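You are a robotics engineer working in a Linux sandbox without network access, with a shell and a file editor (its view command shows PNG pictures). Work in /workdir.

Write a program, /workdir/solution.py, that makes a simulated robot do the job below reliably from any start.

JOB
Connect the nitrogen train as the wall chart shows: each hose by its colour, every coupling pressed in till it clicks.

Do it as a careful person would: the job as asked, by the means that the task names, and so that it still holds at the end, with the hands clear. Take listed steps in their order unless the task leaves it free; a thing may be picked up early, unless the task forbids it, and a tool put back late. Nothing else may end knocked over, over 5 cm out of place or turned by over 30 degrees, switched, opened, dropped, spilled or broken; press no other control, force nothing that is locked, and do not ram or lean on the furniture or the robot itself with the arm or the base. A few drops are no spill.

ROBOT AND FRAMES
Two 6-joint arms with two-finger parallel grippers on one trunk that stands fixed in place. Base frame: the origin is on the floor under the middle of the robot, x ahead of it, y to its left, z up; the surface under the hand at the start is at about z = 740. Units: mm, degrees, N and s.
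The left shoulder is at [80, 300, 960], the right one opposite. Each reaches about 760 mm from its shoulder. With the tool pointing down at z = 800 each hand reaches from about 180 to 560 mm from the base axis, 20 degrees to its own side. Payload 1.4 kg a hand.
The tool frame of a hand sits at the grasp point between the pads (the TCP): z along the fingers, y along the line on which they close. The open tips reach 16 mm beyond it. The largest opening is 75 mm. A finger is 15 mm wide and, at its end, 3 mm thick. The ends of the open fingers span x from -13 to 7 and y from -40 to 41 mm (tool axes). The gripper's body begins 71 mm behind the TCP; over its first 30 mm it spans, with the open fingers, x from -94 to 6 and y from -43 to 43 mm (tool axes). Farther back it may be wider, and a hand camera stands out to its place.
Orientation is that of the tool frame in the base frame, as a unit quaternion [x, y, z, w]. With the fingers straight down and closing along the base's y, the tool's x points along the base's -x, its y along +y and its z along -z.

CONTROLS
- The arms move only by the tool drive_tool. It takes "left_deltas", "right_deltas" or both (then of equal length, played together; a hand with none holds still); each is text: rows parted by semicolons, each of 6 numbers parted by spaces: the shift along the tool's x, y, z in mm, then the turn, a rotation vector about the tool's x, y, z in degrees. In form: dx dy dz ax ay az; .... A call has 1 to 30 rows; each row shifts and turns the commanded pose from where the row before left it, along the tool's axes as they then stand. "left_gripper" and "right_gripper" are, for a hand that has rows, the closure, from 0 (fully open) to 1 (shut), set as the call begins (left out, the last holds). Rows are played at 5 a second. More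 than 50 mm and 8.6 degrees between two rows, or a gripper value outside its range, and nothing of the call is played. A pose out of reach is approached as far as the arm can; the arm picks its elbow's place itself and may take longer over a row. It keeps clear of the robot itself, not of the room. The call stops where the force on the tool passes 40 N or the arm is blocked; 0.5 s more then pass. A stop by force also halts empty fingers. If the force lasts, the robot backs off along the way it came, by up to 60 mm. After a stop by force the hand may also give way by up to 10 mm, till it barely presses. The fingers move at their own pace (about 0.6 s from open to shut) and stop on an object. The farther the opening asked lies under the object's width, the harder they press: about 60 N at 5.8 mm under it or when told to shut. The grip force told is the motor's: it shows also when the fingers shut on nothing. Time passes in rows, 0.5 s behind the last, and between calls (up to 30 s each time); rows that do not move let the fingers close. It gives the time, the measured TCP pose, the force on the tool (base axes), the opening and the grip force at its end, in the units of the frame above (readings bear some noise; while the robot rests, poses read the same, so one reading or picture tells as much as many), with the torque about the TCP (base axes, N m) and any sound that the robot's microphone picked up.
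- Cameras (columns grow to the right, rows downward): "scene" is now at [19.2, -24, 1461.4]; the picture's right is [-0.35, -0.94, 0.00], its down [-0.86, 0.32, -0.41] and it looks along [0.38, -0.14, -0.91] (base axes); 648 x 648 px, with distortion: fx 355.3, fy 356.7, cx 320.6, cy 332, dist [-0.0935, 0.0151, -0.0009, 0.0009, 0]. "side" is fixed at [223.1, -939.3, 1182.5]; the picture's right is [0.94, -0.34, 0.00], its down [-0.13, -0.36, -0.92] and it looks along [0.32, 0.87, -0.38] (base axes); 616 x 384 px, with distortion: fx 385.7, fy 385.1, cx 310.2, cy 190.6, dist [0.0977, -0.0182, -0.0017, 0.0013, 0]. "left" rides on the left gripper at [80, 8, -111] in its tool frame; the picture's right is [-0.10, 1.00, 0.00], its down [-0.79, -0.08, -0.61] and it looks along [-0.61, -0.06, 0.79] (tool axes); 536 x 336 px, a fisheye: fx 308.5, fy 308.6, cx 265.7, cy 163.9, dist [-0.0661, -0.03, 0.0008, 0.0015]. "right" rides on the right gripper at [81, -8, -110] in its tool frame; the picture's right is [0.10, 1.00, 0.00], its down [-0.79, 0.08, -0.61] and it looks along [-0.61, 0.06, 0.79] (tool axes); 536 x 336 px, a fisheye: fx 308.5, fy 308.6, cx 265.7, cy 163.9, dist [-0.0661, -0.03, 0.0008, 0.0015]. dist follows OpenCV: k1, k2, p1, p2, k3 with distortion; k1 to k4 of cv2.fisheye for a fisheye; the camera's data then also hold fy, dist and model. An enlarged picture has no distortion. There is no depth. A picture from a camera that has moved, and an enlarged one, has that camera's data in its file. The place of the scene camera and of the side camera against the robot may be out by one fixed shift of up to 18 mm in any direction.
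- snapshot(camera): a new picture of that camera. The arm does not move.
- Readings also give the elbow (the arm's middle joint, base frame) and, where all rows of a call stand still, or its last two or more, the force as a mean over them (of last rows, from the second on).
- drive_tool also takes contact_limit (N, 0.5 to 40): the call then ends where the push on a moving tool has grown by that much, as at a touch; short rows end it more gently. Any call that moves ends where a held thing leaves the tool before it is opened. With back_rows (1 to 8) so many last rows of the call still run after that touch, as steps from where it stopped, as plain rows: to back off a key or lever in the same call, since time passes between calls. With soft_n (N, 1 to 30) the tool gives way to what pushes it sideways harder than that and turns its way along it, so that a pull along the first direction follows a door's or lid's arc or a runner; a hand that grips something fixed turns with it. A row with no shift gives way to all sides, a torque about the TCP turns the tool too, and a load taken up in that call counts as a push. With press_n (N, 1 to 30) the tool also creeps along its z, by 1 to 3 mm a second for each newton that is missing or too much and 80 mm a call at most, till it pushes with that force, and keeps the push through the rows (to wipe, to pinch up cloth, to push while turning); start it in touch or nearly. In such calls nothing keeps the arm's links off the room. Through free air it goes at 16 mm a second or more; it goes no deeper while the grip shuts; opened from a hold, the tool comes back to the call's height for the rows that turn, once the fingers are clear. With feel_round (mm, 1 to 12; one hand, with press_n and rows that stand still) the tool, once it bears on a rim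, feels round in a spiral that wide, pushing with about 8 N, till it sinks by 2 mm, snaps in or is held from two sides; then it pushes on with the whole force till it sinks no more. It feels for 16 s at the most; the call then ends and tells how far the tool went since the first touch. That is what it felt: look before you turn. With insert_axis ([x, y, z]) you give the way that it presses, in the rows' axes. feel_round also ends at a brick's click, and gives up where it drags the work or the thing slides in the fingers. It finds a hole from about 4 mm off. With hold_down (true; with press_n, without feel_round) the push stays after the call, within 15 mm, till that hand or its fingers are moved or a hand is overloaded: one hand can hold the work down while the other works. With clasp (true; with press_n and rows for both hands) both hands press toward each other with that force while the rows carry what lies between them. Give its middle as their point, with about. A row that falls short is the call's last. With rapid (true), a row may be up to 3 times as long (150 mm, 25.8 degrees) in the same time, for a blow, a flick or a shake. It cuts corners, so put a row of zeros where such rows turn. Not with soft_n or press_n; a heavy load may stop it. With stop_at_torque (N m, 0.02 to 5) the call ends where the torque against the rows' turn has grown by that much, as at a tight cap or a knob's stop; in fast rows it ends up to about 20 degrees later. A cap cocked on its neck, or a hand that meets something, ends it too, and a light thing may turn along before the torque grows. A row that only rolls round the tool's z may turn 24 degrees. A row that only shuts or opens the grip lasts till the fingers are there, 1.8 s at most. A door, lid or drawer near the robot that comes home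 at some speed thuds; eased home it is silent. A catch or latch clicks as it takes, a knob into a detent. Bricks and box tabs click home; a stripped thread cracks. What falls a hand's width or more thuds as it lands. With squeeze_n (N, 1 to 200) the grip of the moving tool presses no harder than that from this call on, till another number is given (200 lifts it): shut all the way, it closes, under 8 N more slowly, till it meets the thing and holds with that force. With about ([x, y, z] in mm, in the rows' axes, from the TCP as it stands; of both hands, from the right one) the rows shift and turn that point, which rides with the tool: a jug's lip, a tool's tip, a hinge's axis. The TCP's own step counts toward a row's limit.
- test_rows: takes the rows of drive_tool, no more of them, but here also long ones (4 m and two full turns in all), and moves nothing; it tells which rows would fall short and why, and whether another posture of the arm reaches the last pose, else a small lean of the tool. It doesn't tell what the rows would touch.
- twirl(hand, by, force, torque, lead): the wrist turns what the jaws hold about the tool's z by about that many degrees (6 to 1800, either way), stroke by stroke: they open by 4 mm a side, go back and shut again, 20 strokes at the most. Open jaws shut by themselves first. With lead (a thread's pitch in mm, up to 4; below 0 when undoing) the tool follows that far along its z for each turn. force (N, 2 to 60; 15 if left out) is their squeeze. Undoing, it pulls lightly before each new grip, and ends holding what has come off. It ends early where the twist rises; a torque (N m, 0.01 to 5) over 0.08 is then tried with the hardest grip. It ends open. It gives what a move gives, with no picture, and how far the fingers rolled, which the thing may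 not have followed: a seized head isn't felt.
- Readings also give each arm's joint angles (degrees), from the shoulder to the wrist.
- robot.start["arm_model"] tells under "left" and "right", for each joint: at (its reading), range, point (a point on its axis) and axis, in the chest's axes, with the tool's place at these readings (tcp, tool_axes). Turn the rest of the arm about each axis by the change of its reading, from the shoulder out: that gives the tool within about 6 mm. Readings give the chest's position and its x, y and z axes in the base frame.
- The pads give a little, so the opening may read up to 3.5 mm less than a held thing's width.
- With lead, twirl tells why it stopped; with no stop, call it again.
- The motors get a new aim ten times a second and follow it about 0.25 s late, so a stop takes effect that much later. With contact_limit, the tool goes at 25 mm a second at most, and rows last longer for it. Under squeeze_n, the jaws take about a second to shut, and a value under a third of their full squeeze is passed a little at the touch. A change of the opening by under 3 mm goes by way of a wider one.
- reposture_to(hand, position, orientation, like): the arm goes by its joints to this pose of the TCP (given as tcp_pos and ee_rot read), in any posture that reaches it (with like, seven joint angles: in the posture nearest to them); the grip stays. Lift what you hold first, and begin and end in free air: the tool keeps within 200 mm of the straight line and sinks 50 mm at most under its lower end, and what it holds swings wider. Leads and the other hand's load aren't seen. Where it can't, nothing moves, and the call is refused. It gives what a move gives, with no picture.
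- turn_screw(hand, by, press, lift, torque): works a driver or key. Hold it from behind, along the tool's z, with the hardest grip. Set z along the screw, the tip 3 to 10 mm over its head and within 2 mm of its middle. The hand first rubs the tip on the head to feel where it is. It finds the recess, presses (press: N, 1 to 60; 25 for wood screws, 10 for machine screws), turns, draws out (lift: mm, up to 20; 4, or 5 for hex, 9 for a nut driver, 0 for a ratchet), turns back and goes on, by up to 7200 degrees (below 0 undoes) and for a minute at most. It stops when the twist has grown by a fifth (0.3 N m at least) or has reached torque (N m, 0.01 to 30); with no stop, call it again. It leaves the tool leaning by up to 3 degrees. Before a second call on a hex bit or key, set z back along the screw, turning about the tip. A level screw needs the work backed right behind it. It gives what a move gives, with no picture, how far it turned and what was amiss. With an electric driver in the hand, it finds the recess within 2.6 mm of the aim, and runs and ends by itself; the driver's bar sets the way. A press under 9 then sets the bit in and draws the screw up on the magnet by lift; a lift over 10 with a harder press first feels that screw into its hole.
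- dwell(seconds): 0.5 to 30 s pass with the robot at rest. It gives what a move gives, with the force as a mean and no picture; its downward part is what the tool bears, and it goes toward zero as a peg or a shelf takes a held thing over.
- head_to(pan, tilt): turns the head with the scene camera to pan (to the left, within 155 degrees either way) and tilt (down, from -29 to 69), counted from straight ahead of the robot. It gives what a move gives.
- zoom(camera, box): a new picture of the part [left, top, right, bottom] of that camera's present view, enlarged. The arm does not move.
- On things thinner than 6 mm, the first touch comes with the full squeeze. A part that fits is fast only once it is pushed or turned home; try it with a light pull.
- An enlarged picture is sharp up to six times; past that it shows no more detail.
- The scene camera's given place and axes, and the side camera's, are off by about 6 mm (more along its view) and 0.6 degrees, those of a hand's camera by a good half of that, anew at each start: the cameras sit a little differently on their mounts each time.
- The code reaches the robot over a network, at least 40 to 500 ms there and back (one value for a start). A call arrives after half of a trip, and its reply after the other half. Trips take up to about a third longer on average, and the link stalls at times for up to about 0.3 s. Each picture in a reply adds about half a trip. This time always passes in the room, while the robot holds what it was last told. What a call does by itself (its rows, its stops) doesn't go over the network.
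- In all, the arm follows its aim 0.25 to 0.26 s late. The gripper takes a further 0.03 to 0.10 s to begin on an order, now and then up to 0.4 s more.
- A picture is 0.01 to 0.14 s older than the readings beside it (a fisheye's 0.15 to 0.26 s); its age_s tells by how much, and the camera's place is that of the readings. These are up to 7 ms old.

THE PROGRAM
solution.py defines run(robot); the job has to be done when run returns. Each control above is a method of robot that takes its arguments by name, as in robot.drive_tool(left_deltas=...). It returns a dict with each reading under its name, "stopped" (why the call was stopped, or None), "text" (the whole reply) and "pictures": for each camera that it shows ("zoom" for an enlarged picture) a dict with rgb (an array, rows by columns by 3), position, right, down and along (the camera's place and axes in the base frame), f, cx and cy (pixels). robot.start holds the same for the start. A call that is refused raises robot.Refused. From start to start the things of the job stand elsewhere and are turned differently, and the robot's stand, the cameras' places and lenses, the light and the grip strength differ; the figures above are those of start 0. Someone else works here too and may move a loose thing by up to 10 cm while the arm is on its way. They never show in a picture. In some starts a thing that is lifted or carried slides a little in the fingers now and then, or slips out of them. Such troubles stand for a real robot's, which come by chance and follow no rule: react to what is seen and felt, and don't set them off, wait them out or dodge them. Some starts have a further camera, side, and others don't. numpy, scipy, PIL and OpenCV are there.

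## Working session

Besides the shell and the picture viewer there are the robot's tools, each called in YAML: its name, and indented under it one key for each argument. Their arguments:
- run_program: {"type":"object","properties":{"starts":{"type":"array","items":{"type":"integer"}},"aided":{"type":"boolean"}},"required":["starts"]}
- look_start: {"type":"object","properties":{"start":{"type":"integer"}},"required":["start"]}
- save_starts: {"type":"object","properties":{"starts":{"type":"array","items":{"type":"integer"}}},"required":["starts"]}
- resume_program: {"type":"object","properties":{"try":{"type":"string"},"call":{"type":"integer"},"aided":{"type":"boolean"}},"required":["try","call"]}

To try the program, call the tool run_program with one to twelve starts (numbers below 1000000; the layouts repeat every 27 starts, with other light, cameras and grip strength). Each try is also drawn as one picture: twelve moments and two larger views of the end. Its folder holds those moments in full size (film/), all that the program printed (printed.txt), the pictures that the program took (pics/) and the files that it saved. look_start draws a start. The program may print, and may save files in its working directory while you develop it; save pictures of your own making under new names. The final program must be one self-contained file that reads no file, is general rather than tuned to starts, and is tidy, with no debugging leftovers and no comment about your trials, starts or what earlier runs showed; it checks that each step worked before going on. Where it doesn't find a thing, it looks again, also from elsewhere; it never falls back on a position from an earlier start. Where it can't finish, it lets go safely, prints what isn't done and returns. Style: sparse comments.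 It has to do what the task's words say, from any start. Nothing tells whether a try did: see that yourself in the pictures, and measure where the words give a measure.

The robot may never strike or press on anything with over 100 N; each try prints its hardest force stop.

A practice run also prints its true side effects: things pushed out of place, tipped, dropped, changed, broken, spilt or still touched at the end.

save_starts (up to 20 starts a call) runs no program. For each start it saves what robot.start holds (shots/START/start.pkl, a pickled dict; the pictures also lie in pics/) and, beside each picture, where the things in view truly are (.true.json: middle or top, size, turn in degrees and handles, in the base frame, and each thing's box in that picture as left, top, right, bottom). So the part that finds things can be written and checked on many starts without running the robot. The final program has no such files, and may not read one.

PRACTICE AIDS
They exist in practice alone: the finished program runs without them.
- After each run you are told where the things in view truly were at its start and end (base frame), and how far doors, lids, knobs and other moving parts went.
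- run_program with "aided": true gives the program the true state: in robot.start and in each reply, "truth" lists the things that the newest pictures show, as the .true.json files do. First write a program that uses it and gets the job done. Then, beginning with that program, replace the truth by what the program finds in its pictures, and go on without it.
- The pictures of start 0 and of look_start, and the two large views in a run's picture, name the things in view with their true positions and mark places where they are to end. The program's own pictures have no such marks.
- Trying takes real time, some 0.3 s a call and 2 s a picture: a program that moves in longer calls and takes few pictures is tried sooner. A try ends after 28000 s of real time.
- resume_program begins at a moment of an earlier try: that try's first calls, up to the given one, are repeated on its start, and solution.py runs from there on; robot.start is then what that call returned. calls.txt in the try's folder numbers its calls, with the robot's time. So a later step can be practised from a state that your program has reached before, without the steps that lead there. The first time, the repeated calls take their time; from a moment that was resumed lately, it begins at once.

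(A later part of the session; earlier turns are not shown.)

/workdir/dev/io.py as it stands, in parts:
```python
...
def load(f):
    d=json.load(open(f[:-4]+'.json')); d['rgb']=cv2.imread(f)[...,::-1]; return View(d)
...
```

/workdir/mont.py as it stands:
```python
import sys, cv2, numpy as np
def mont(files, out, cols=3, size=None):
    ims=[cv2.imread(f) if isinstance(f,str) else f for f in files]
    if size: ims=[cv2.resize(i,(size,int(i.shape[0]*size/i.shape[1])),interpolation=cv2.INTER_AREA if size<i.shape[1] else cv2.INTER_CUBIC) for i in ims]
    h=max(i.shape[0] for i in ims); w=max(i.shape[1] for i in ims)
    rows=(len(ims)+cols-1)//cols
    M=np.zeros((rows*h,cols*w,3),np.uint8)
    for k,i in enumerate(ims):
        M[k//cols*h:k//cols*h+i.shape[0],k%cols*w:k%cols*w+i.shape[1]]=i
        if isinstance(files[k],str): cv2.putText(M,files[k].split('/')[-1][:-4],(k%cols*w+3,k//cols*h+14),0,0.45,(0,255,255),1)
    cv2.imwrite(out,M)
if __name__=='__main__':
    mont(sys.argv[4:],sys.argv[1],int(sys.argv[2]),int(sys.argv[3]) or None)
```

```bash
cd /workdir; ls; ls runs; cat src/a_geom.py
```

```text
dev
last.sh
m1.py
mont.py
pics
runs
shots
show.sh
solution.py
src
start0
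v
003_start0
004_start0
005_start0
006_start0
007_start0
008_start0
009_start0
010_start0
011_start0
012_start0
013_start0
013_start1
013_start11
013_start16
013_start19
013_start2
013_start20
013_start21
013_start4
013_start5
013_start6
013_start8
014_start0
014_start5
014_start6
import cv2
import numpy as np
from scipy import ndimage
from scipy.optimize import least_squares
from scipy.spatial.transform import Rotation

TABLE = 740.0
UP = np.array([0.0, 0.0, 1.0])


def pose(R, p):
    T = np.eye(4)
    T[:3, :3], T[:3, 3] = R, p
    return T


def rot(vec):
    """Rotation matrix of a rotation vector in degrees."""
    return cv2.Rodrigues(np.radians(np.asarray(vec, float)))[0]


def rotvec(R):
    return Rotation.from_matrix(R).as_rotvec(degrees=True)


def inv(T):
    return pose(T[:3, :3].T, -T[:3, :3].T @ T[:3, 3])


def apply(T, points):
    return np.asarray(points, float) @ T[:3, :3].T + T[:3, 3]


def unit(v):
    return v / np.linalg.norm(v, axis=-1, keepdims=True)


def nudged(T, d):
    """T shifted by d[:3] and turned about its own origin by d[3:], both in the outer axes."""
    return pose(rot(d[3:]) @ T[:3, :3], T[:3, 3] + d[:3])


def gap(A, B):
    """The nudge that takes pose A to pose B."""
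    return np.r_[B[:3, 3] - A[:3, 3], rotvec(B[:3, :3] @ A[:3, :3].T)]


def wrap(angle):
    return (angle + 180) % 360 - 180


class View:
    """A picture with its camera; T is the camera's pose, which a better estimate may replace."""

    def __init__(self, data):
        self.rgb = np.ascontiguousarray(data["rgb"])
        self.h, self.w = self.rgb.shape[:2]
        axes = np.array([data["right"], data["down"], data["along"]], float).T
        self.T = pose(Rotation.from_matrix(axes).as_matrix(), data["position"])
        self.f = np.array([data["f"], data.get("fy", data["f"])])
        self.c = np.array([data["cx"], data["cy"]])
        self.dist = data.get("dist")
        self.fisheye = data.get("model") == "fisheye"

    def pixels(self, X):
        """Pixels of points given in the camera's own axes."""
        if self.fisheye:
            r = np.maximum(np.hypot(X[..., 0], X[..., 1]), 1e-9)
            t = np.minimum(np.arctan2(r, X[..., 2]), 1.35)
            k = self.dist
            t2 = t * t
            x = X[..., :2] * (t * (1 + t2 * (k[0] + t2 * (k[1] + t2 * (k[2] + t2 * k[3])))) / r)[..., None]
        else:
            x = X[..., :2] / np.maximum(X[..., 2:], 1e-3)
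            if self.dist is not None:
                r2 = np.minimum((x * x).sum(-1, keepdims=True), 2.0)
                x = x * (1 + self.dist[0] * r2 + self.dist[1] * r2 * r2)
        return x * self.f + self.c

    def project(self, points, T=None):
        return self.pixels(apply(inv(self.T if T is None else T), points))

    def inside(self, uv, margin=1):
        return ((uv[..., 0] >= margin) & (uv[..., 0] <= self.w - 1 - margin)
                & (uv[..., 1] >= margin) & (uv[..., 1] <= self.h - 1 - margin))

    def sample(self, uv, image=None):
        image = self.rgb if image is None else image
        return cv2.remap(image, uv.astype(np.float32), None, cv2.INTER_LINEAR, borderMode=cv2.BORDER_REPLICATE)


def mosaic(views, points):
    """The views' colours at a grid of points, each from the view that has it most central."""
    out = np.zeros(points.shape[:2] + (3,), np.uint8)
    best = np.zeros(points.shape[:2])
    for view in views:
        uv = view.project(points)
        depth = np.minimum(np.minimum(uv[..., 0], view.w - 1 - uv[..., 0]),
                           np.minimum(uv[..., 1], view.h - 1 - uv[..., 1]))
        take = depth > best
        out[take] = view.sample(uv)[take]
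        best[take] = depth[take]
    return out, best > 0


def grid(origin, across, down, width, height):
    u, v = np.meshgrid(np.arange(width), np.arange(height))
    return origin + u[..., None] * np.asarray(across, float) + v[..., None] * np.asarray(down, float)


def on_level(eye, points, z):
    """Where the rays from the eye through the points meet the height z."""
    d = points - eye
    return eye + d * ((z - eye[2]) / d[..., 2])[..., None]
```

```bash
cd /workdir; cat dev/base.py dev/io.py dev/t1.py; cat solution.py | tail -80; nproc; free -g
```

```text
import numpy as np, cv2, pickle
from scipy.spatial.transform import Rotation as Rot
np.set_printoptions(precision=1,suppress=True,linewidth=200)
def pose(R,p):
    T=np.eye(4); T[:3,:3]=R; T[:3,3]=p; return T
def tool_R(yaw,tilt):
    return Rot.from_euler('z',yaw,degrees=True).as_matrix()@Rot.from_euler('y',180-tilt,degrees=True).as_matrix()
class Bot:
    def __init__(s,robot):
        s.r=robot; s.last=robot.start; s.log=[]; s.n=0
    def call(s,name,**k):
        r=getattr(s.r,name)(**k); s.n+=1
        s.log.append((name,k,{a:b for a,b in r.items() if a!='pictures'}))
        if 'left_tcp_pos' in r: s.last=r
        return r
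    def T(s,h):
        return pose(Rot.from_quat(s.last[h+'_ee_rot']).as_matrix(),s.last[h+'_tcp_pos'])
    def rows(s,T0,T1,step=30,turn=6):
        d=np.linalg.norm(T1[:3,3]-T0[:3,3]); rv=Rot.from_matrix(T0[:3,:3].T@T1[:3,:3]).as_rotvec()
        n=int(max(1,np.ceil(d/step),np.ceil(np.degrees(np.linalg.norm(rv))/turn)))
        out=[]; R=T0[:3,:3]
        for i in range(n):
            out.append(np.r_[R.T@(T1[:3,3]-T0[:3,3])/n,np.degrees(rv)/n]); R=R@Rot.from_rotvec(rv/n).as_matrix()
        return out
    def drive(s,h,rows,grip=None,**k):
        for i in range(0,len(rows),30):
            a={h+'_deltas':'; '.join(' '.join(f'{x:.3f}' for x in r) for r in rows[i:i+30])}
            if grip is not None: a[h+'_gripper']=grip
            r=s.call('drive_tool',**a,**k)
            if r['stopped']: print('STOP',r['stopped']); break
        return r
    def move(s,h,T1,step=30,grip=None,**k):
        r=s.drive(h,s.rows(s.T(h),T1,step),grip,**k)
        E=s.T(h); print(s.n,h,'at',E[:3,3],'err',E[:3,3]-T1[:3,3],np.degrees(Rot.from_matrix(E[:3,:3]@T1[:3,:3].T).as_rotvec()),'F',r[h+'_force'],'w',r[h+'_gripper_width'],extra(r))
        return r
    def save(s): pickle.dump(s.log,open('log.pkl','wb'))
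def extra(r):
    return {k:v for k,v in r.items() if not k.startswith(('left_','right_','chest','head','text','truth','pictures','left j','right j')) and v is not None}
def coup(r,col):
    return [(t['centre'],t['yaw'],t['tilt']) for t in r['truth'] if t['name']==col+' coupling']
class Kin:
    def __init__(s,start,h):
        m=start['arm_model'][h]; k=[0,1,3,4,5,6]
        A=np.array(start['chest axes']).T; c=np.array(start['chest position'])
        s.at=np.array(m['at'])[k]; s.rng=np.array(m['range'])[k]
        s.pt=np.array(m['point'])[k]@A.T+c; s.ax=np.array(m['axis'])[k]@A.T; s.ax/=np.linalg.norm(s.ax,axis=1)[:,None]
        s.T0=pose(Rot.from_matrix(A@np.array(m['tool_axes']).T).as_matrix(),A@m['tcp']+c)
    def fk(s,q):
        M=np.eye(4); P=[]; A=[]
        for i in range(6):
            P.append(M[:3,:3]@s.pt[i]+M[:3,3]); A.append(M[:3,:3]@s.ax[i])
            R=cv2.Rodrigues(s.ax[i]*np.radians(q[i]-s.at[i]))[0]; M=M@pose(R,s.pt[i]-R@s.pt[i])
        T=M@s.T0; P=np.array(P); A=np.array(A)
        return T,np.vstack([np.cross(A,T[:3,3]-P).T*np.pi/180,A.T])
    def ik(s,T,q):
        q=np.array(q,float)
        for i in range(30):
            F,J=s.fk(q); e=np.r_[T[:3,3]-F[:3,3],np.degrees(cv2.Rodrigues(T[:3,:3]@F[:3,:3].T)[0].ravel())]
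            if np.abs(e).max()<1e-3: break
            d=np.linalg.solve(J.T@J+1e-3*np.eye(6),J.T@e); q+=d/max(1,np.abs(d).max()/20)
        return q
def qof(r,h): return np.array(r[h+'_joint angles'])[[0,1,3,4,5,6]]
FRIC=np.array([0.25,0.75,0.55,0.65,0.4,0.45])
class Arm:
    def __init__(s,b,h,start):
        s.b=b; s.h=h; s.K=Kin(start,h); s.C=b.T(h)
    def q(s): return s.K.ik(s.b.T(s.h),qof(s.b.last,s.h))
    def send(s,Ts,step=30,**k):
        rows=[]
        for T in Ts: rows+=s.b.rows(s.C,T,step); s.C=T
        r=s.b.drive(s.h,rows,**k)
        if r['stopped'] or 'out of reach' in r['text'] or 'press_n' in k: s.C=s.b.T(s.h); print('RESYNC',extra(r))
        return r
    def go(s,T,step=30,tol=0.7,tries=5,**k):
        gain=np.full(6,0.8); last=np.zeros(6)
        for i in range(tries):
            q=s.q(); qt=s.K.ik(T,q); d=qt-q; qc=s.K.ik(s.C,q)
            sg=np.where(np.abs(d)>0.04,np.sign(d),0)
            if i==0: c=qt+FRIC*0.8*np.clip(d/0.15,-1,1)
            else: c=np.where(sg*(qc-q)>FRIC*0.6,qc+d,np.where(sg==0,qc,qt+FRIC*0.7*sg))
            r=s.send([s.K.fk(c)[0]],step,**k)
            E=s.b.T(s.h); e=E[:3,3]-T[:3,3]; a=np.degrees(Rot.from_matrix(E[:3,:3]@T[:3,:3].T).as_rotvec())
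            print('  ',s.b.n,i,'err',e,a,'F',r[s.h+'_force'])
            if np.linalg.norm(e)<tol or r['stopped']: break
        return r
def cmd_from_log(run,h,start=0):
    L=pickle.load(open(f'/workdir/runs/{run}/log.pkl','rb')); st=pickle.load(open(f'/workdir/shots/{start}/start.pkl','rb'))
    C=pose(Rot.from_quat(st[h+'_ee_rot']).as_matrix(),st[h+'_tcp_pos'])
    for name,k,r in L:
        if name!='drive_tool' or h+'_deltas' not in k: continue
        for row in k[h+'_deltas'].split(';'):
            v=np.array(row.split(),float); C=C@pose(Rot.from_rotvec(v[3:],degrees=True).as_matrix(),v[:3])
    return C
import json, glob, pickle, os, time
np.set_printoptions(precision=2,suppress=True,linewidth=200)
def load(f):
    d=json.load(open(f[:-4]+'.json')); d['rgb']=cv2.imread(f)[...,::-1]; return View(d)
def truth(s):
    t={}
    for cn in ('scene','left','right','side'):
        f=f'/workdir/shots/{s%27}/pics/000_{cn}.true.json'
        if os.path.exists(f):
            for x in json.load(open(f))['things']:
                if 'coupling' in x['name']: t[(x['name'].split()[0],)+tuple(x['centre'])]=x['yaw']+90
    return [(k[0],np.array(k[1:]),v) for k,v in t.items()]
def save(name,im): cv2.imwrite('/workdir/v/'+name+'.png',im[...,::-1] if im.ndim==3 else im)
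exec(open('/workdir/src/a_geom.py').read()); exec(open('/workdir/dev/io.py').read())
def ring_template(s,ro=10,ri=3.75,pad=13):
    n=int(pad/s); r=np.hypot(*np.meshgrid(np.arange(-n,n+1),np.arange(-n,n+1)))*s
    return (np.clip((ro-r)/s+.5,0,1)*np.clip((r-ri)/s+.5,0,1)).astype(np.float32)
ims=[]
for d in sorted(glob.glob('/workdir/runs/013_*'),key=lambda d:int(d.split('start')[1])):
    V=[load(f) for f in sorted(glob.glob(d+'/pics/*zoom.png'))]; eye=V[0].T[:3,3]
    x0=500
    for it in range(2):
        P=grid(np.array([x0,520,980 if it==0 else 840.]),[0,-.5,0],[0,0,-.5],2400,720 if it==0 else 220)
        im,ok=mosaic(V,P); g=im.min(2).astype(np.float32)
        t=ring_template(.5); m=cv2.matchTemplate(g,t,cv2.TM_CCOEFF_NORMED); n=t.shape[0]//2
        pk=np.argwhere((m==ndimage.maximum_filter(m,31))&(m>0.55))
        sc=m[tuple(pk.T)]; o=np.argsort(-sc); 
        Q=on_level(eye,P[pk[o,0]+n,pk[o,1]+n],782.)
        x0=np.median(Q[:10,0])
    q=Q[:10][np.argsort(-Q[:10,1])]
    print(d[-7:],sc[o][:10].min(),len(sc),sc[o][10:12],'x',q[:,0].round(0),'dy',-np.diff(q[:,1]).round(1),'y0',q[0,1].round())
    k=int((520-q[0,1]-40)*2); ims.append(cv2.resize(im[:,max(k,0):k+1640],(1640,220)))
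save('a',np.vstack(ims[:5]))
class Kin:
    def __init__(s,start,h):
        m=start['arm_model'][h]; k=[0,1,3,4,5,6]
        A=np.array(start['chest axes']).T; c=np.array(start['chest position'])
        s.at=np.array(m['at'])[k]; s.rng=np.array(m['range'])[k]
        s.pt=np.array(m['point'])[k]@A.T+c; s.ax=np.array(m['axis'])[k]@A.T; s.ax/=np.linalg.norm(s.ax,axis=1)[:,None]
        s.T0=pose(Rot.from_matrix(A@np.array(m['tool_axes']).T).as_matrix(),A@m['tcp']+c)
    def fk(s,q):
        M=np.eye(4); P=[]; A=[]
        for i in range(6):
            P.append(M[:3,:3]@s.pt[i]+M[:3,3]); A.append(M[:3,:3]@s.ax[i])
            R=cv2.Rodrigues(s.ax[i]*np.radians(q[i]-s.at[i]))[0]; M=M@pose(R,s.pt[i]-R@s.pt[i])
        T=M@s.T0; P=np.array(P); A=np.array(A)
        return T,np.vstack([np.cross(A,T[:3,3]-P).T*np.pi/180,A.T])
    def ik(s,T,q):
        q=np.array(q,float)
        for i in range(30):
            F,J=s.fk(q); e=np.r_[T[:3,3]-F[:3,3],np.degrees(cv2.Rodrigues(T[:3,:3]@F[:3,:3].T)[0].ravel())]
            if np.abs(e).max()<1e-3: break
            d=np.linalg.solve(J.T@J+1e-3*np.eye(6),J.T@e); q+=d/max(1,np.abs(d).max()/20)
        return q
def qof(r,h): return np.array(r[h+'_joint angles'])[[0,1,3,4,5,6]]
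FRIC=np.array([0.25,0.75,0.55,0.65,0.4,0.45])
class Arm:
    def __init__(s,b,h,start):
        s.b=b; s.h=h; s.K=Kin(start,h); s.C=b.T(h)
    def q(s): return s.K.ik(s.b.T(s.h),qof(s.b.last,s.h))
    def send(s,Ts,step=30,**k):
        rows=[]
        for T in Ts: rows+=s.b.rows(s.C,T,step); s.C=T
        r=s.b.drive(s.h,rows,**k)
        if r['stopped'] or 'out of reach' in r['text'] or 'press_n' in k: s.C=s.b.T(s.h); print('RESYNC',extra(r))
        return r
    def go(s,T,step=30,tol=0.7,tries=5,**k):
        gain=np.full(6,0.8); last=np.zeros(6)
        for i in range(tries):
            q=s.q(); qt=s.K.ik(T,q); d=qt-q; qc=s.K.ik(s.C,q)
            sg=np.where(np.abs(d)>0.04,np.sign(d),0)
            if i==0: c=qt+FRIC*0.8*np.clip(d/0.15,-1,1)
            else: c=np.where(sg*(qc-q)>FRIC*0.6,qc+d,np.where(sg==0,qc,qt+FRIC*0.7*sg))
            r=s.send([s.K.fk(c)[0]],step,**k)
            E=s.b.T(s.h); e=E[:3,3]-T[:3,3]; a=np.degrees(Rot.from_matrix(E[:3,:3]@T[:3,:3].T).as_rotvec())

            if np.linalg.norm(e)<tol or r['stopped']: break
        return r
def cmd_from_log(run,h,start=0):
    L=pickle.load(open(f'/workdir/runs/{run}/log.pkl','rb')); st=pickle.load(open(f'/workdir/shots/{start}/start.pkl','rb'))
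    C=pose(Rot.from_quat(st[h+'_ee_rot']).as_matrix(),st[h+'_tcp_pos'])
    for name,k,r in L:
        if name!='drive_tool' or h+'_deltas' not in k: continue
        for row in k[h+'_deltas'].split(';'):
            v=np.array(row.split(),float); C=C@pose(Rot.from_rotvec(v[3:],degrees=True).as_matrix(),v[:3])
    return C
def project(c,P):
    X=(np.atleast_2d(P)-c['position'])@np.array([c['right'],c['down'],c['along']]).T
    x=X[:,:2]/X[:,2:]; r2=(x**2).sum(1)[:,None]; k=c['dist']
    x=x*(1+k[0]*r2+k[1]*r2**2)
    return x*[c['f'],c['fy']]+[c['cx'],c['cy']]
def run(robot):
    b=Bot(robot); st=robot.start
    s=int(__import__('os').getcwd().split('start')[-1]); X,Y={0:(460,213),5:(556,276),6:(503,419)}[s]
    A={h:Arm(b,h,st) for h in ('left','right')}
    rng=np.random.default_rng(s)
    for h,sg in (('left',1),('right',-1)): A[h].go(pose(tool_R(sg*45,5),[210,sg*460,1030]),tries=1)
    b.call('head_to',pan=-8,tilt=58)
    c=b.call('snapshot',camera='scene')['pictures']['scene']
    for y in (Y-60,Y-350,Y-640):
        u=project(c,[X-70,y,760])[0]; w=c['f']*0.23
        b.call('zoom',camera='scene',box=[int(u[0]-w),int(u[1]-w),int(u[0]+w),int(u[1]+w)])
    for h,sg in (('left',1),('right',-1)):
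        A[h].go(pose(tool_R(0,30),[380,sg*300,950]),tries=1,grip=0.5)
        for i in range(12):
            y=sg*(rng.uniform(0,380)); y=np.clip(y,Y-730,Y+30)
            yaw=rng.uniform(-45,45) if i%3 else 0; tilt=42 if i%4 else 25
            x=rng.uniform(350,X-(60 if tilt==42 and yaw==0 else 105)); z=rng.uniform(800,860)
            r=A[h].go(pose(tool_R(yaw,tilt),[x,y,z]),tries=1)
            b.call('snapshot',camera=h)
        A[h].go(pose(tool_R(0,30),[380,sg*300,950]),tries=1)
        A[h].go(pose(tool_R(sg*45,5),[210,sg*460,1030]),tries=1)
    b.save()
2
               total        used        free      shared  buff/cache   available
Mem:               3           0           3           0           0           3
Swap:              0           0           0
```

View /workdir/start0/pics/000_scene.png

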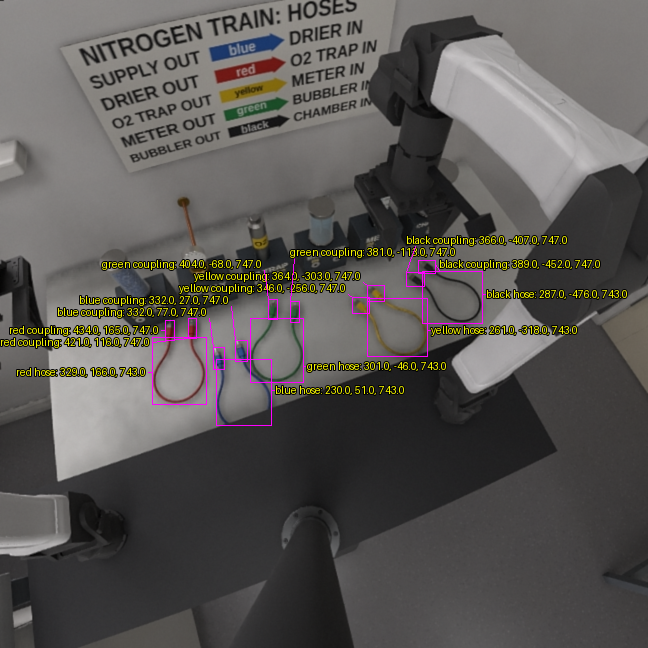

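```bash
cd /workdir; ls runs/014_start0 runs/014_start0/pics | head -80; python3 mont.py v/a.png 3 536 $(ls runs/014_start0/pics/*left.png | tail -12); ls runs/0{08,09,10,11,12}_start0/pics; cat shots/0/pics/000_scene.true.json | head -c 3000
```

```text
runs/014_start0:
calls.txt
film
film.png
log.pkl
pics
printed.txt
solution.py

runs/014_start0/pics:
000_left.json
000_left.png
000_right.json
000_right.png
000_scene.json
000_scene.png
000_side.json
000_side.png
005_scene.json
005_scene.png
006_zoom.json
006_zoom.png
007_zoom.json
007_zoom.png
008_zoom.json
008_zoom.png
012_left.json
012_left.png
014_left.json
014_left.png
017_left.json
017_left.png
019_left.json
019_left.png
022_left.json
022_left.png
024_left.json
024_left.png
026_left.json
026_left.png
029_left.json
029_left.png
031_left.json
031_left.png
033_left.json
033_left.png
036_left.json
036_left.png
038_left.json
038_left.png
044_right.json
044_right.png
047_right.json
047_right.png
049_right.json
049_right.png
052_right.json
052_right.png
054_right.json
054_right.png
057_right.json
057_right.png
059_right.json
059_right.png
061_right.json
061_right.png
064_right.json
064_right.png
066_right.json
066_right.png
068_right.json
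068_right.png
071_right.json
071_right.png
runs/008_start0/pics:
000_left.json
000_left.png
000_right.json
000_right.png
000_scene.json
000_scene.png
000_side.json
000_side.png
013_zoom.json
013_zoom.png
014_zoom.json
014_zoom.png
016_zoom.json
016_zoom.png
019_zoom.json
019_zoom.png
020_zoom.json
020_zoom.png
025_left.json
025_left.png
026_zoom.json
026_zoom.png
027_zoom.json
027_zoom.png
028_zoom.json
028_zoom.png

runs/009_start0/pics:
000_left.json
000_left.png
000_right.json
000_right.png
000_scene.json
000_scene.png
000_side.json
000_side.png
012_zoom.json
012_zoom.png
014_zoom.json
014_zoom.png
015_zoom.json
015_zoom.png
029_left.json
029_left.png
030_zoom.json
030_zoom.png
032_zoom.json
032_zoom.png

runs/010_start0/pics:
033_zoom.json
033_zoom.png
036_zoom.json
036_zoom.png
039_zoom.json
039_zoom.png
040_zoom.json
040_zoom.png
042_zoom.json
042_zoom.png
043_zoom.json
043_zoom.png

runs/011_start0/pics:
034_zoom.json
034_zoom.png

runs/012_start0/pics:
034_zoom.json
034_zoom.png
055_zoom.json
055_zoom.png
056_zoom.json
056_zoom.png
059_zoom.json
059_zoom.png
060_zoom.json
060_zoom.png
063_zoom.json
063_zoom.png
064_zoom.json
064_zoom.png
{"time_s": 0.0, "things": [{"name": "blue hose", "centre": [230.0, 51.0, 743.0], "corners": [[308.0, 77.0, 747.0], [185.0, 90.0, 743.0], [186.0, 12.0, 743.0], [309.0, 27.0, 747.0]], "top_z": 747.0, "box": [216, 359, 271, 425]}, {"name": "blue coupling", "centre": [332.0, 77.0, 747.0], "size": [17.0, 15.0, 49.0], "yaw": -90.0, "tilt": 91, "foot_top_z": [740.0, 755.0], "box": [213, 347, 224, 369]}, {"name": "blue coupling", "centre": [332.0, 27.0, 747.0], "size": [17.0, 15.0, 49.0], "yaw": -89.0, "tilt": 91, "foot_top_z": [740.0, 755.0], "box": [235, 340, 247, 361]}, {"name": "red hose", "centre": [329.0, 166.0, 743.0], "corners":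 [[295.0, 215.0, 743.0], [276.0, 140.0, 743.0], [398.0, 122.0, 747.0], [411.0, 171.0, 747.0]], "top_z": 747.0, "box": [152, 337, 206, 404]}, {"name": "red coupling", "centre": [434.0, 165.0, 747.0], "size": [17.0, 15.0, 49.0], "yaw": -105.0, "tilt": 91, "foot_top_z": [740.0, 755.0], "box": [165, 320, 174, 340]}, {"name": "red coupling", "centre": [421.0, 116.0, 747.0], "size": [17.0, 15.0, 49.0], "yaw": -105.0, "tilt": 91, "foot_top_z": [740.0, 755.0], "box": [188, 318, 196, 338]}, {"name": "yellow hose", "centre": [261.0, -318.0, 743.0], "corners": [[324.0, -265.0, 747.0], [205.0, -299.0, 743.0], [234.0, -371.0, 743.0], [343.0, -312.0, 747.0]], "top_z": 747.0, "box": [367, 298, 427, 356]}, {"name": "yellow coupling", "centre": [346.0, -256.0, 747.0], "size": [17.0, 15.0, 49.0], "yaw": -68.0, "tilt": 91, "foot_top_z": [740.0, 755.0], "box": [352, 297, 369, 313]}, {"name": "yellow coupling", "centre": [364.0, -303.0, 747.0], "size": [17.0, 15.0, 49.0], "yaw": -68.0, "tilt": 91, "foot_top_z": [740.0, 755.0], "box": [367, 285, 384, 301]}, {"name": "green hose", "centre": [301.0, -46.0, 743.0], "corners": [[278.0, 9.0, 743.0], [244.0, -60.0, 743.0], [360.0, -103.0, 747.0], [383.0, -58.0, 747.0]], "top_z": 747.0, "box": [250, 318, 303, 382]}, {"name": "green coupling", "centre": [404.0, -68.0, 747.0], "size": [17.0, 15.0, 49.0], "yaw": -116.0, "tilt": 91, "foot_top_z": [740.0, 755.0], "box": [268, 299, 277, 319]}, {"name": "green coupling", "centre": [381.0, -113.0, 747.0], "size": [17.0, 15.0, 49.0], "yaw": -116.0, "tilt": 91, "foot_top_z": [740.0, 755.0], "box": [290, 301, 299, 322]}, {"name": "black hose", "centre": [287.0, -476.0, 743.0], "corners": [[345.0, -418.0, 747.0], [229.0, -463.0, 743.0], [265.0, -531.0, 743.0], [368.0, -462.0, 747.0]], "top_z": 747.0, "box": [422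, 271, 482, 323]}, {"name": "black coupling", "centre": [366.0, -407.0, 747.0], "size": [17.0, 15.0, 49.0], "yaw": -63.0, "tilt": 91, "foot_top_z": [740.0, 755.0], "box": [406, 272, 424, 286]}, {"name": "black coupling", "centre": [389.0, -452.0, 747.0], "size": [17.0, 15.0, 49.0], "yaw": -62.0, "tilt": 91, "foot_top_z": [740.0, 755.0], "box": [418, 260, 435, 273]}]}
```

View /workdir/v/a.png

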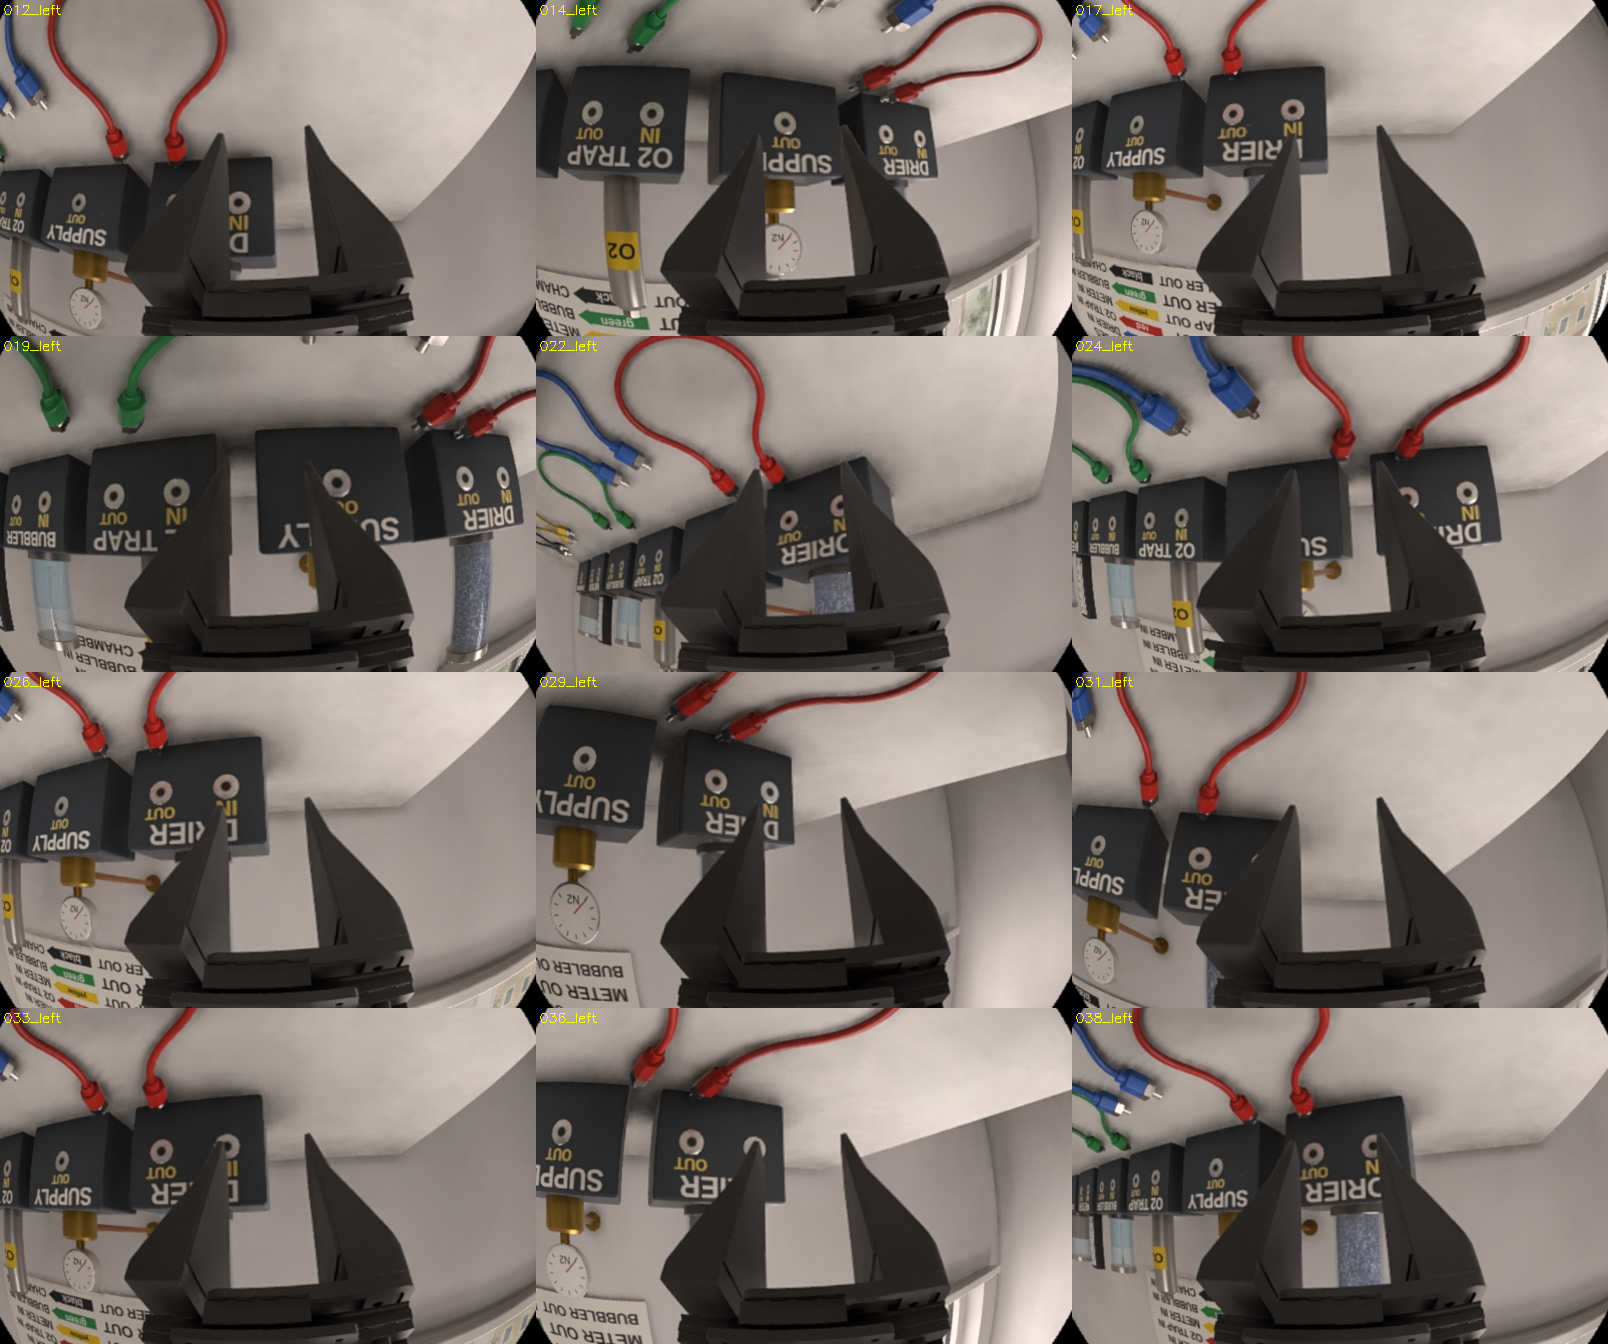

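```bash
cd /workdir; python3 mont.py v/b.png 3 536 runs/008_start0/pics/01[3469]_zoom.png runs/008_start0/pics/020_zoom.png runs/008_start0/pics/02[678]_zoom.png runs/012_start0/pics/034_zoom.png; cat runs/008_start0/pics/013_zoom.json runs/014_start0/pics/012_left.json; python3 -c "
import pickle
s=pickle.load(open('shots/0/start.pkl','rb'))
print({k:v for k,v in s.items() if k not in('pictures','text')})"
```

```text
{"position": [279.0, 162.5, 785.6], "right": [0.3295, 0.9419, 0.0643], "down": [0.1519, -0.1201, 0.9811], "along": [0.9318, -0.3135, -0.1827], "f": 934.3, "cx": 259.7, "cy": 419.1, "age_s": 0.177}{"position": [230.1, 247.6, 870.8], "right": [0.092, 0.995, 0.0366], "down": [0.4551, -0.0748, 0.8872], "along": [0.8856, -0.0651, -0.4597], "f": 308.5, "cx": 265.7, "cy": 163.9, "fy": 308.6, "dist": [-0.0661, -0.03, 0.0008, 0.0015], "model": "fisheye", "age_s": 0.173}{'stopped': None, 'time': 0.0, 'left_tcp_pos': [306.7, 297.6, 1032.7], 'left_ee_rot': [0.005, 1.0, -0.006, 0.004], 'left_force': [-0.3, -0.8, 0.5], 'left_wrist_torque': [-0.01, -0.02, 0.02], 'left_gripper_width': 75.0, 'left_gripper_force': 0.1, 'left_joint angles': [0.2, 4.7, 0.0, 87.6, 87.2, 89.3, -0.4], 'left_elbow': [101.9, 300.1, 1223.0], 'right_tcp_pos': [279.5, -280.5, 1033.8], 'right_ee_rot': [-0.001, 1.0, 0.005, 0.009], 'right_force': [0.5, -0.3, -0.4], 'right_wrist_torque': [-0.01, -0.02, -0.03], 'right_gripper_width': 75.0, 'right_gripper_force': 0.1, 'right_joint angles': [3.9, -1.6, 0.0, 93.7, 86.8, 89.4, 3.8], 'right_elbow': [71.8, -298.8, 1224.0], 'chest position': [0.1, 0.0, 960.1], 'chest axes': [[1.0, 0.0, 0.0], [0.0, 1.0, 0.0], [0.0, 0.0, 1.0]], 'head pan, tilt': [-20.2, 65.8], 'arm_model': {'left': {'at': [0.18, 4.69, 0.0, 87.57, 87.24, 89.31, -0.43], 'range': [[-148.0, 173.0], [-88.0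, 118.0], [0.0, 0.0], [2.0, 175.0], [-88.0, 88.0], [2.0, 178.0], [-118.0, 118.0]], 'point': [[60.0, 300.0, -40.9], [80.0, 299.9, 0.0], [80.0, 299.9, 0.0], [101.6, 299.8, 263.1], [348.8, 299.1, 313.4], [388.9, 299.0, 239.8], [349.7, 298.7, 204.1]], 'axis': [[0.0, 0.0, -1.0], [0.0032, 1.0, 0.0], [0.0, 0.0, 0.0], [0.0032, 1.0, 0.0], [0.0032, 1.0, 0.0], [1.0, -0.0032, 0.0087], [-0.0087, 0.012, 0.9999]], 'slides': [False, False, False, False, False, False, False], 'tcp': [306.9, 297.5, 72.8], 'tool_axes': [[-0.9999, 0.0107, -0.0088], [0.0108, 0.9999, -0.0119], [0.0087, -0.012, -0.9999]]}, 'right': {'at': [3.92, -1.62, 0.0, 93.74, 86.81, 89.42, 3.78], 'range': [[-148.0, 173.0], [-88.0, 118.0], [0.0, 0.0], [2.0, 175.0], [-88.0, 88.0], [2.0, 178.0], [-118.0, 118.0]], 'point': [[60.0, -300.0, -40.9], [80.0, -298.6, 0.0], [80.0, -298.6, 0.0], [72.5, -299.1, 263.9], [319.0, -282.2, 314.8], [359.8, -279.5, 241.6], [321.0, -281.8, 205.5]], 'axis': [[0.0, 0.0, 1.0], [-0.0683, 0.9977, 0.0], [0.0, 0.0, 0.0], [-0.0683, 0.9977, 0.0], [-0.0683, 0.9977, 0.0], [-0.9975, -0.0683, -0.0188], [0.018, 0.0113, -0.9998]], 'slides': [False, False, False, False, False, False, False], 'tcp': [279.4, -280.4, 73.8], 'tool_axes': [[-0.9998, -0.0024, -0.0181], [-0.0026, 0.9999, 0.0113], [0.018, 0.0113, -0.9998]]}}}
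```

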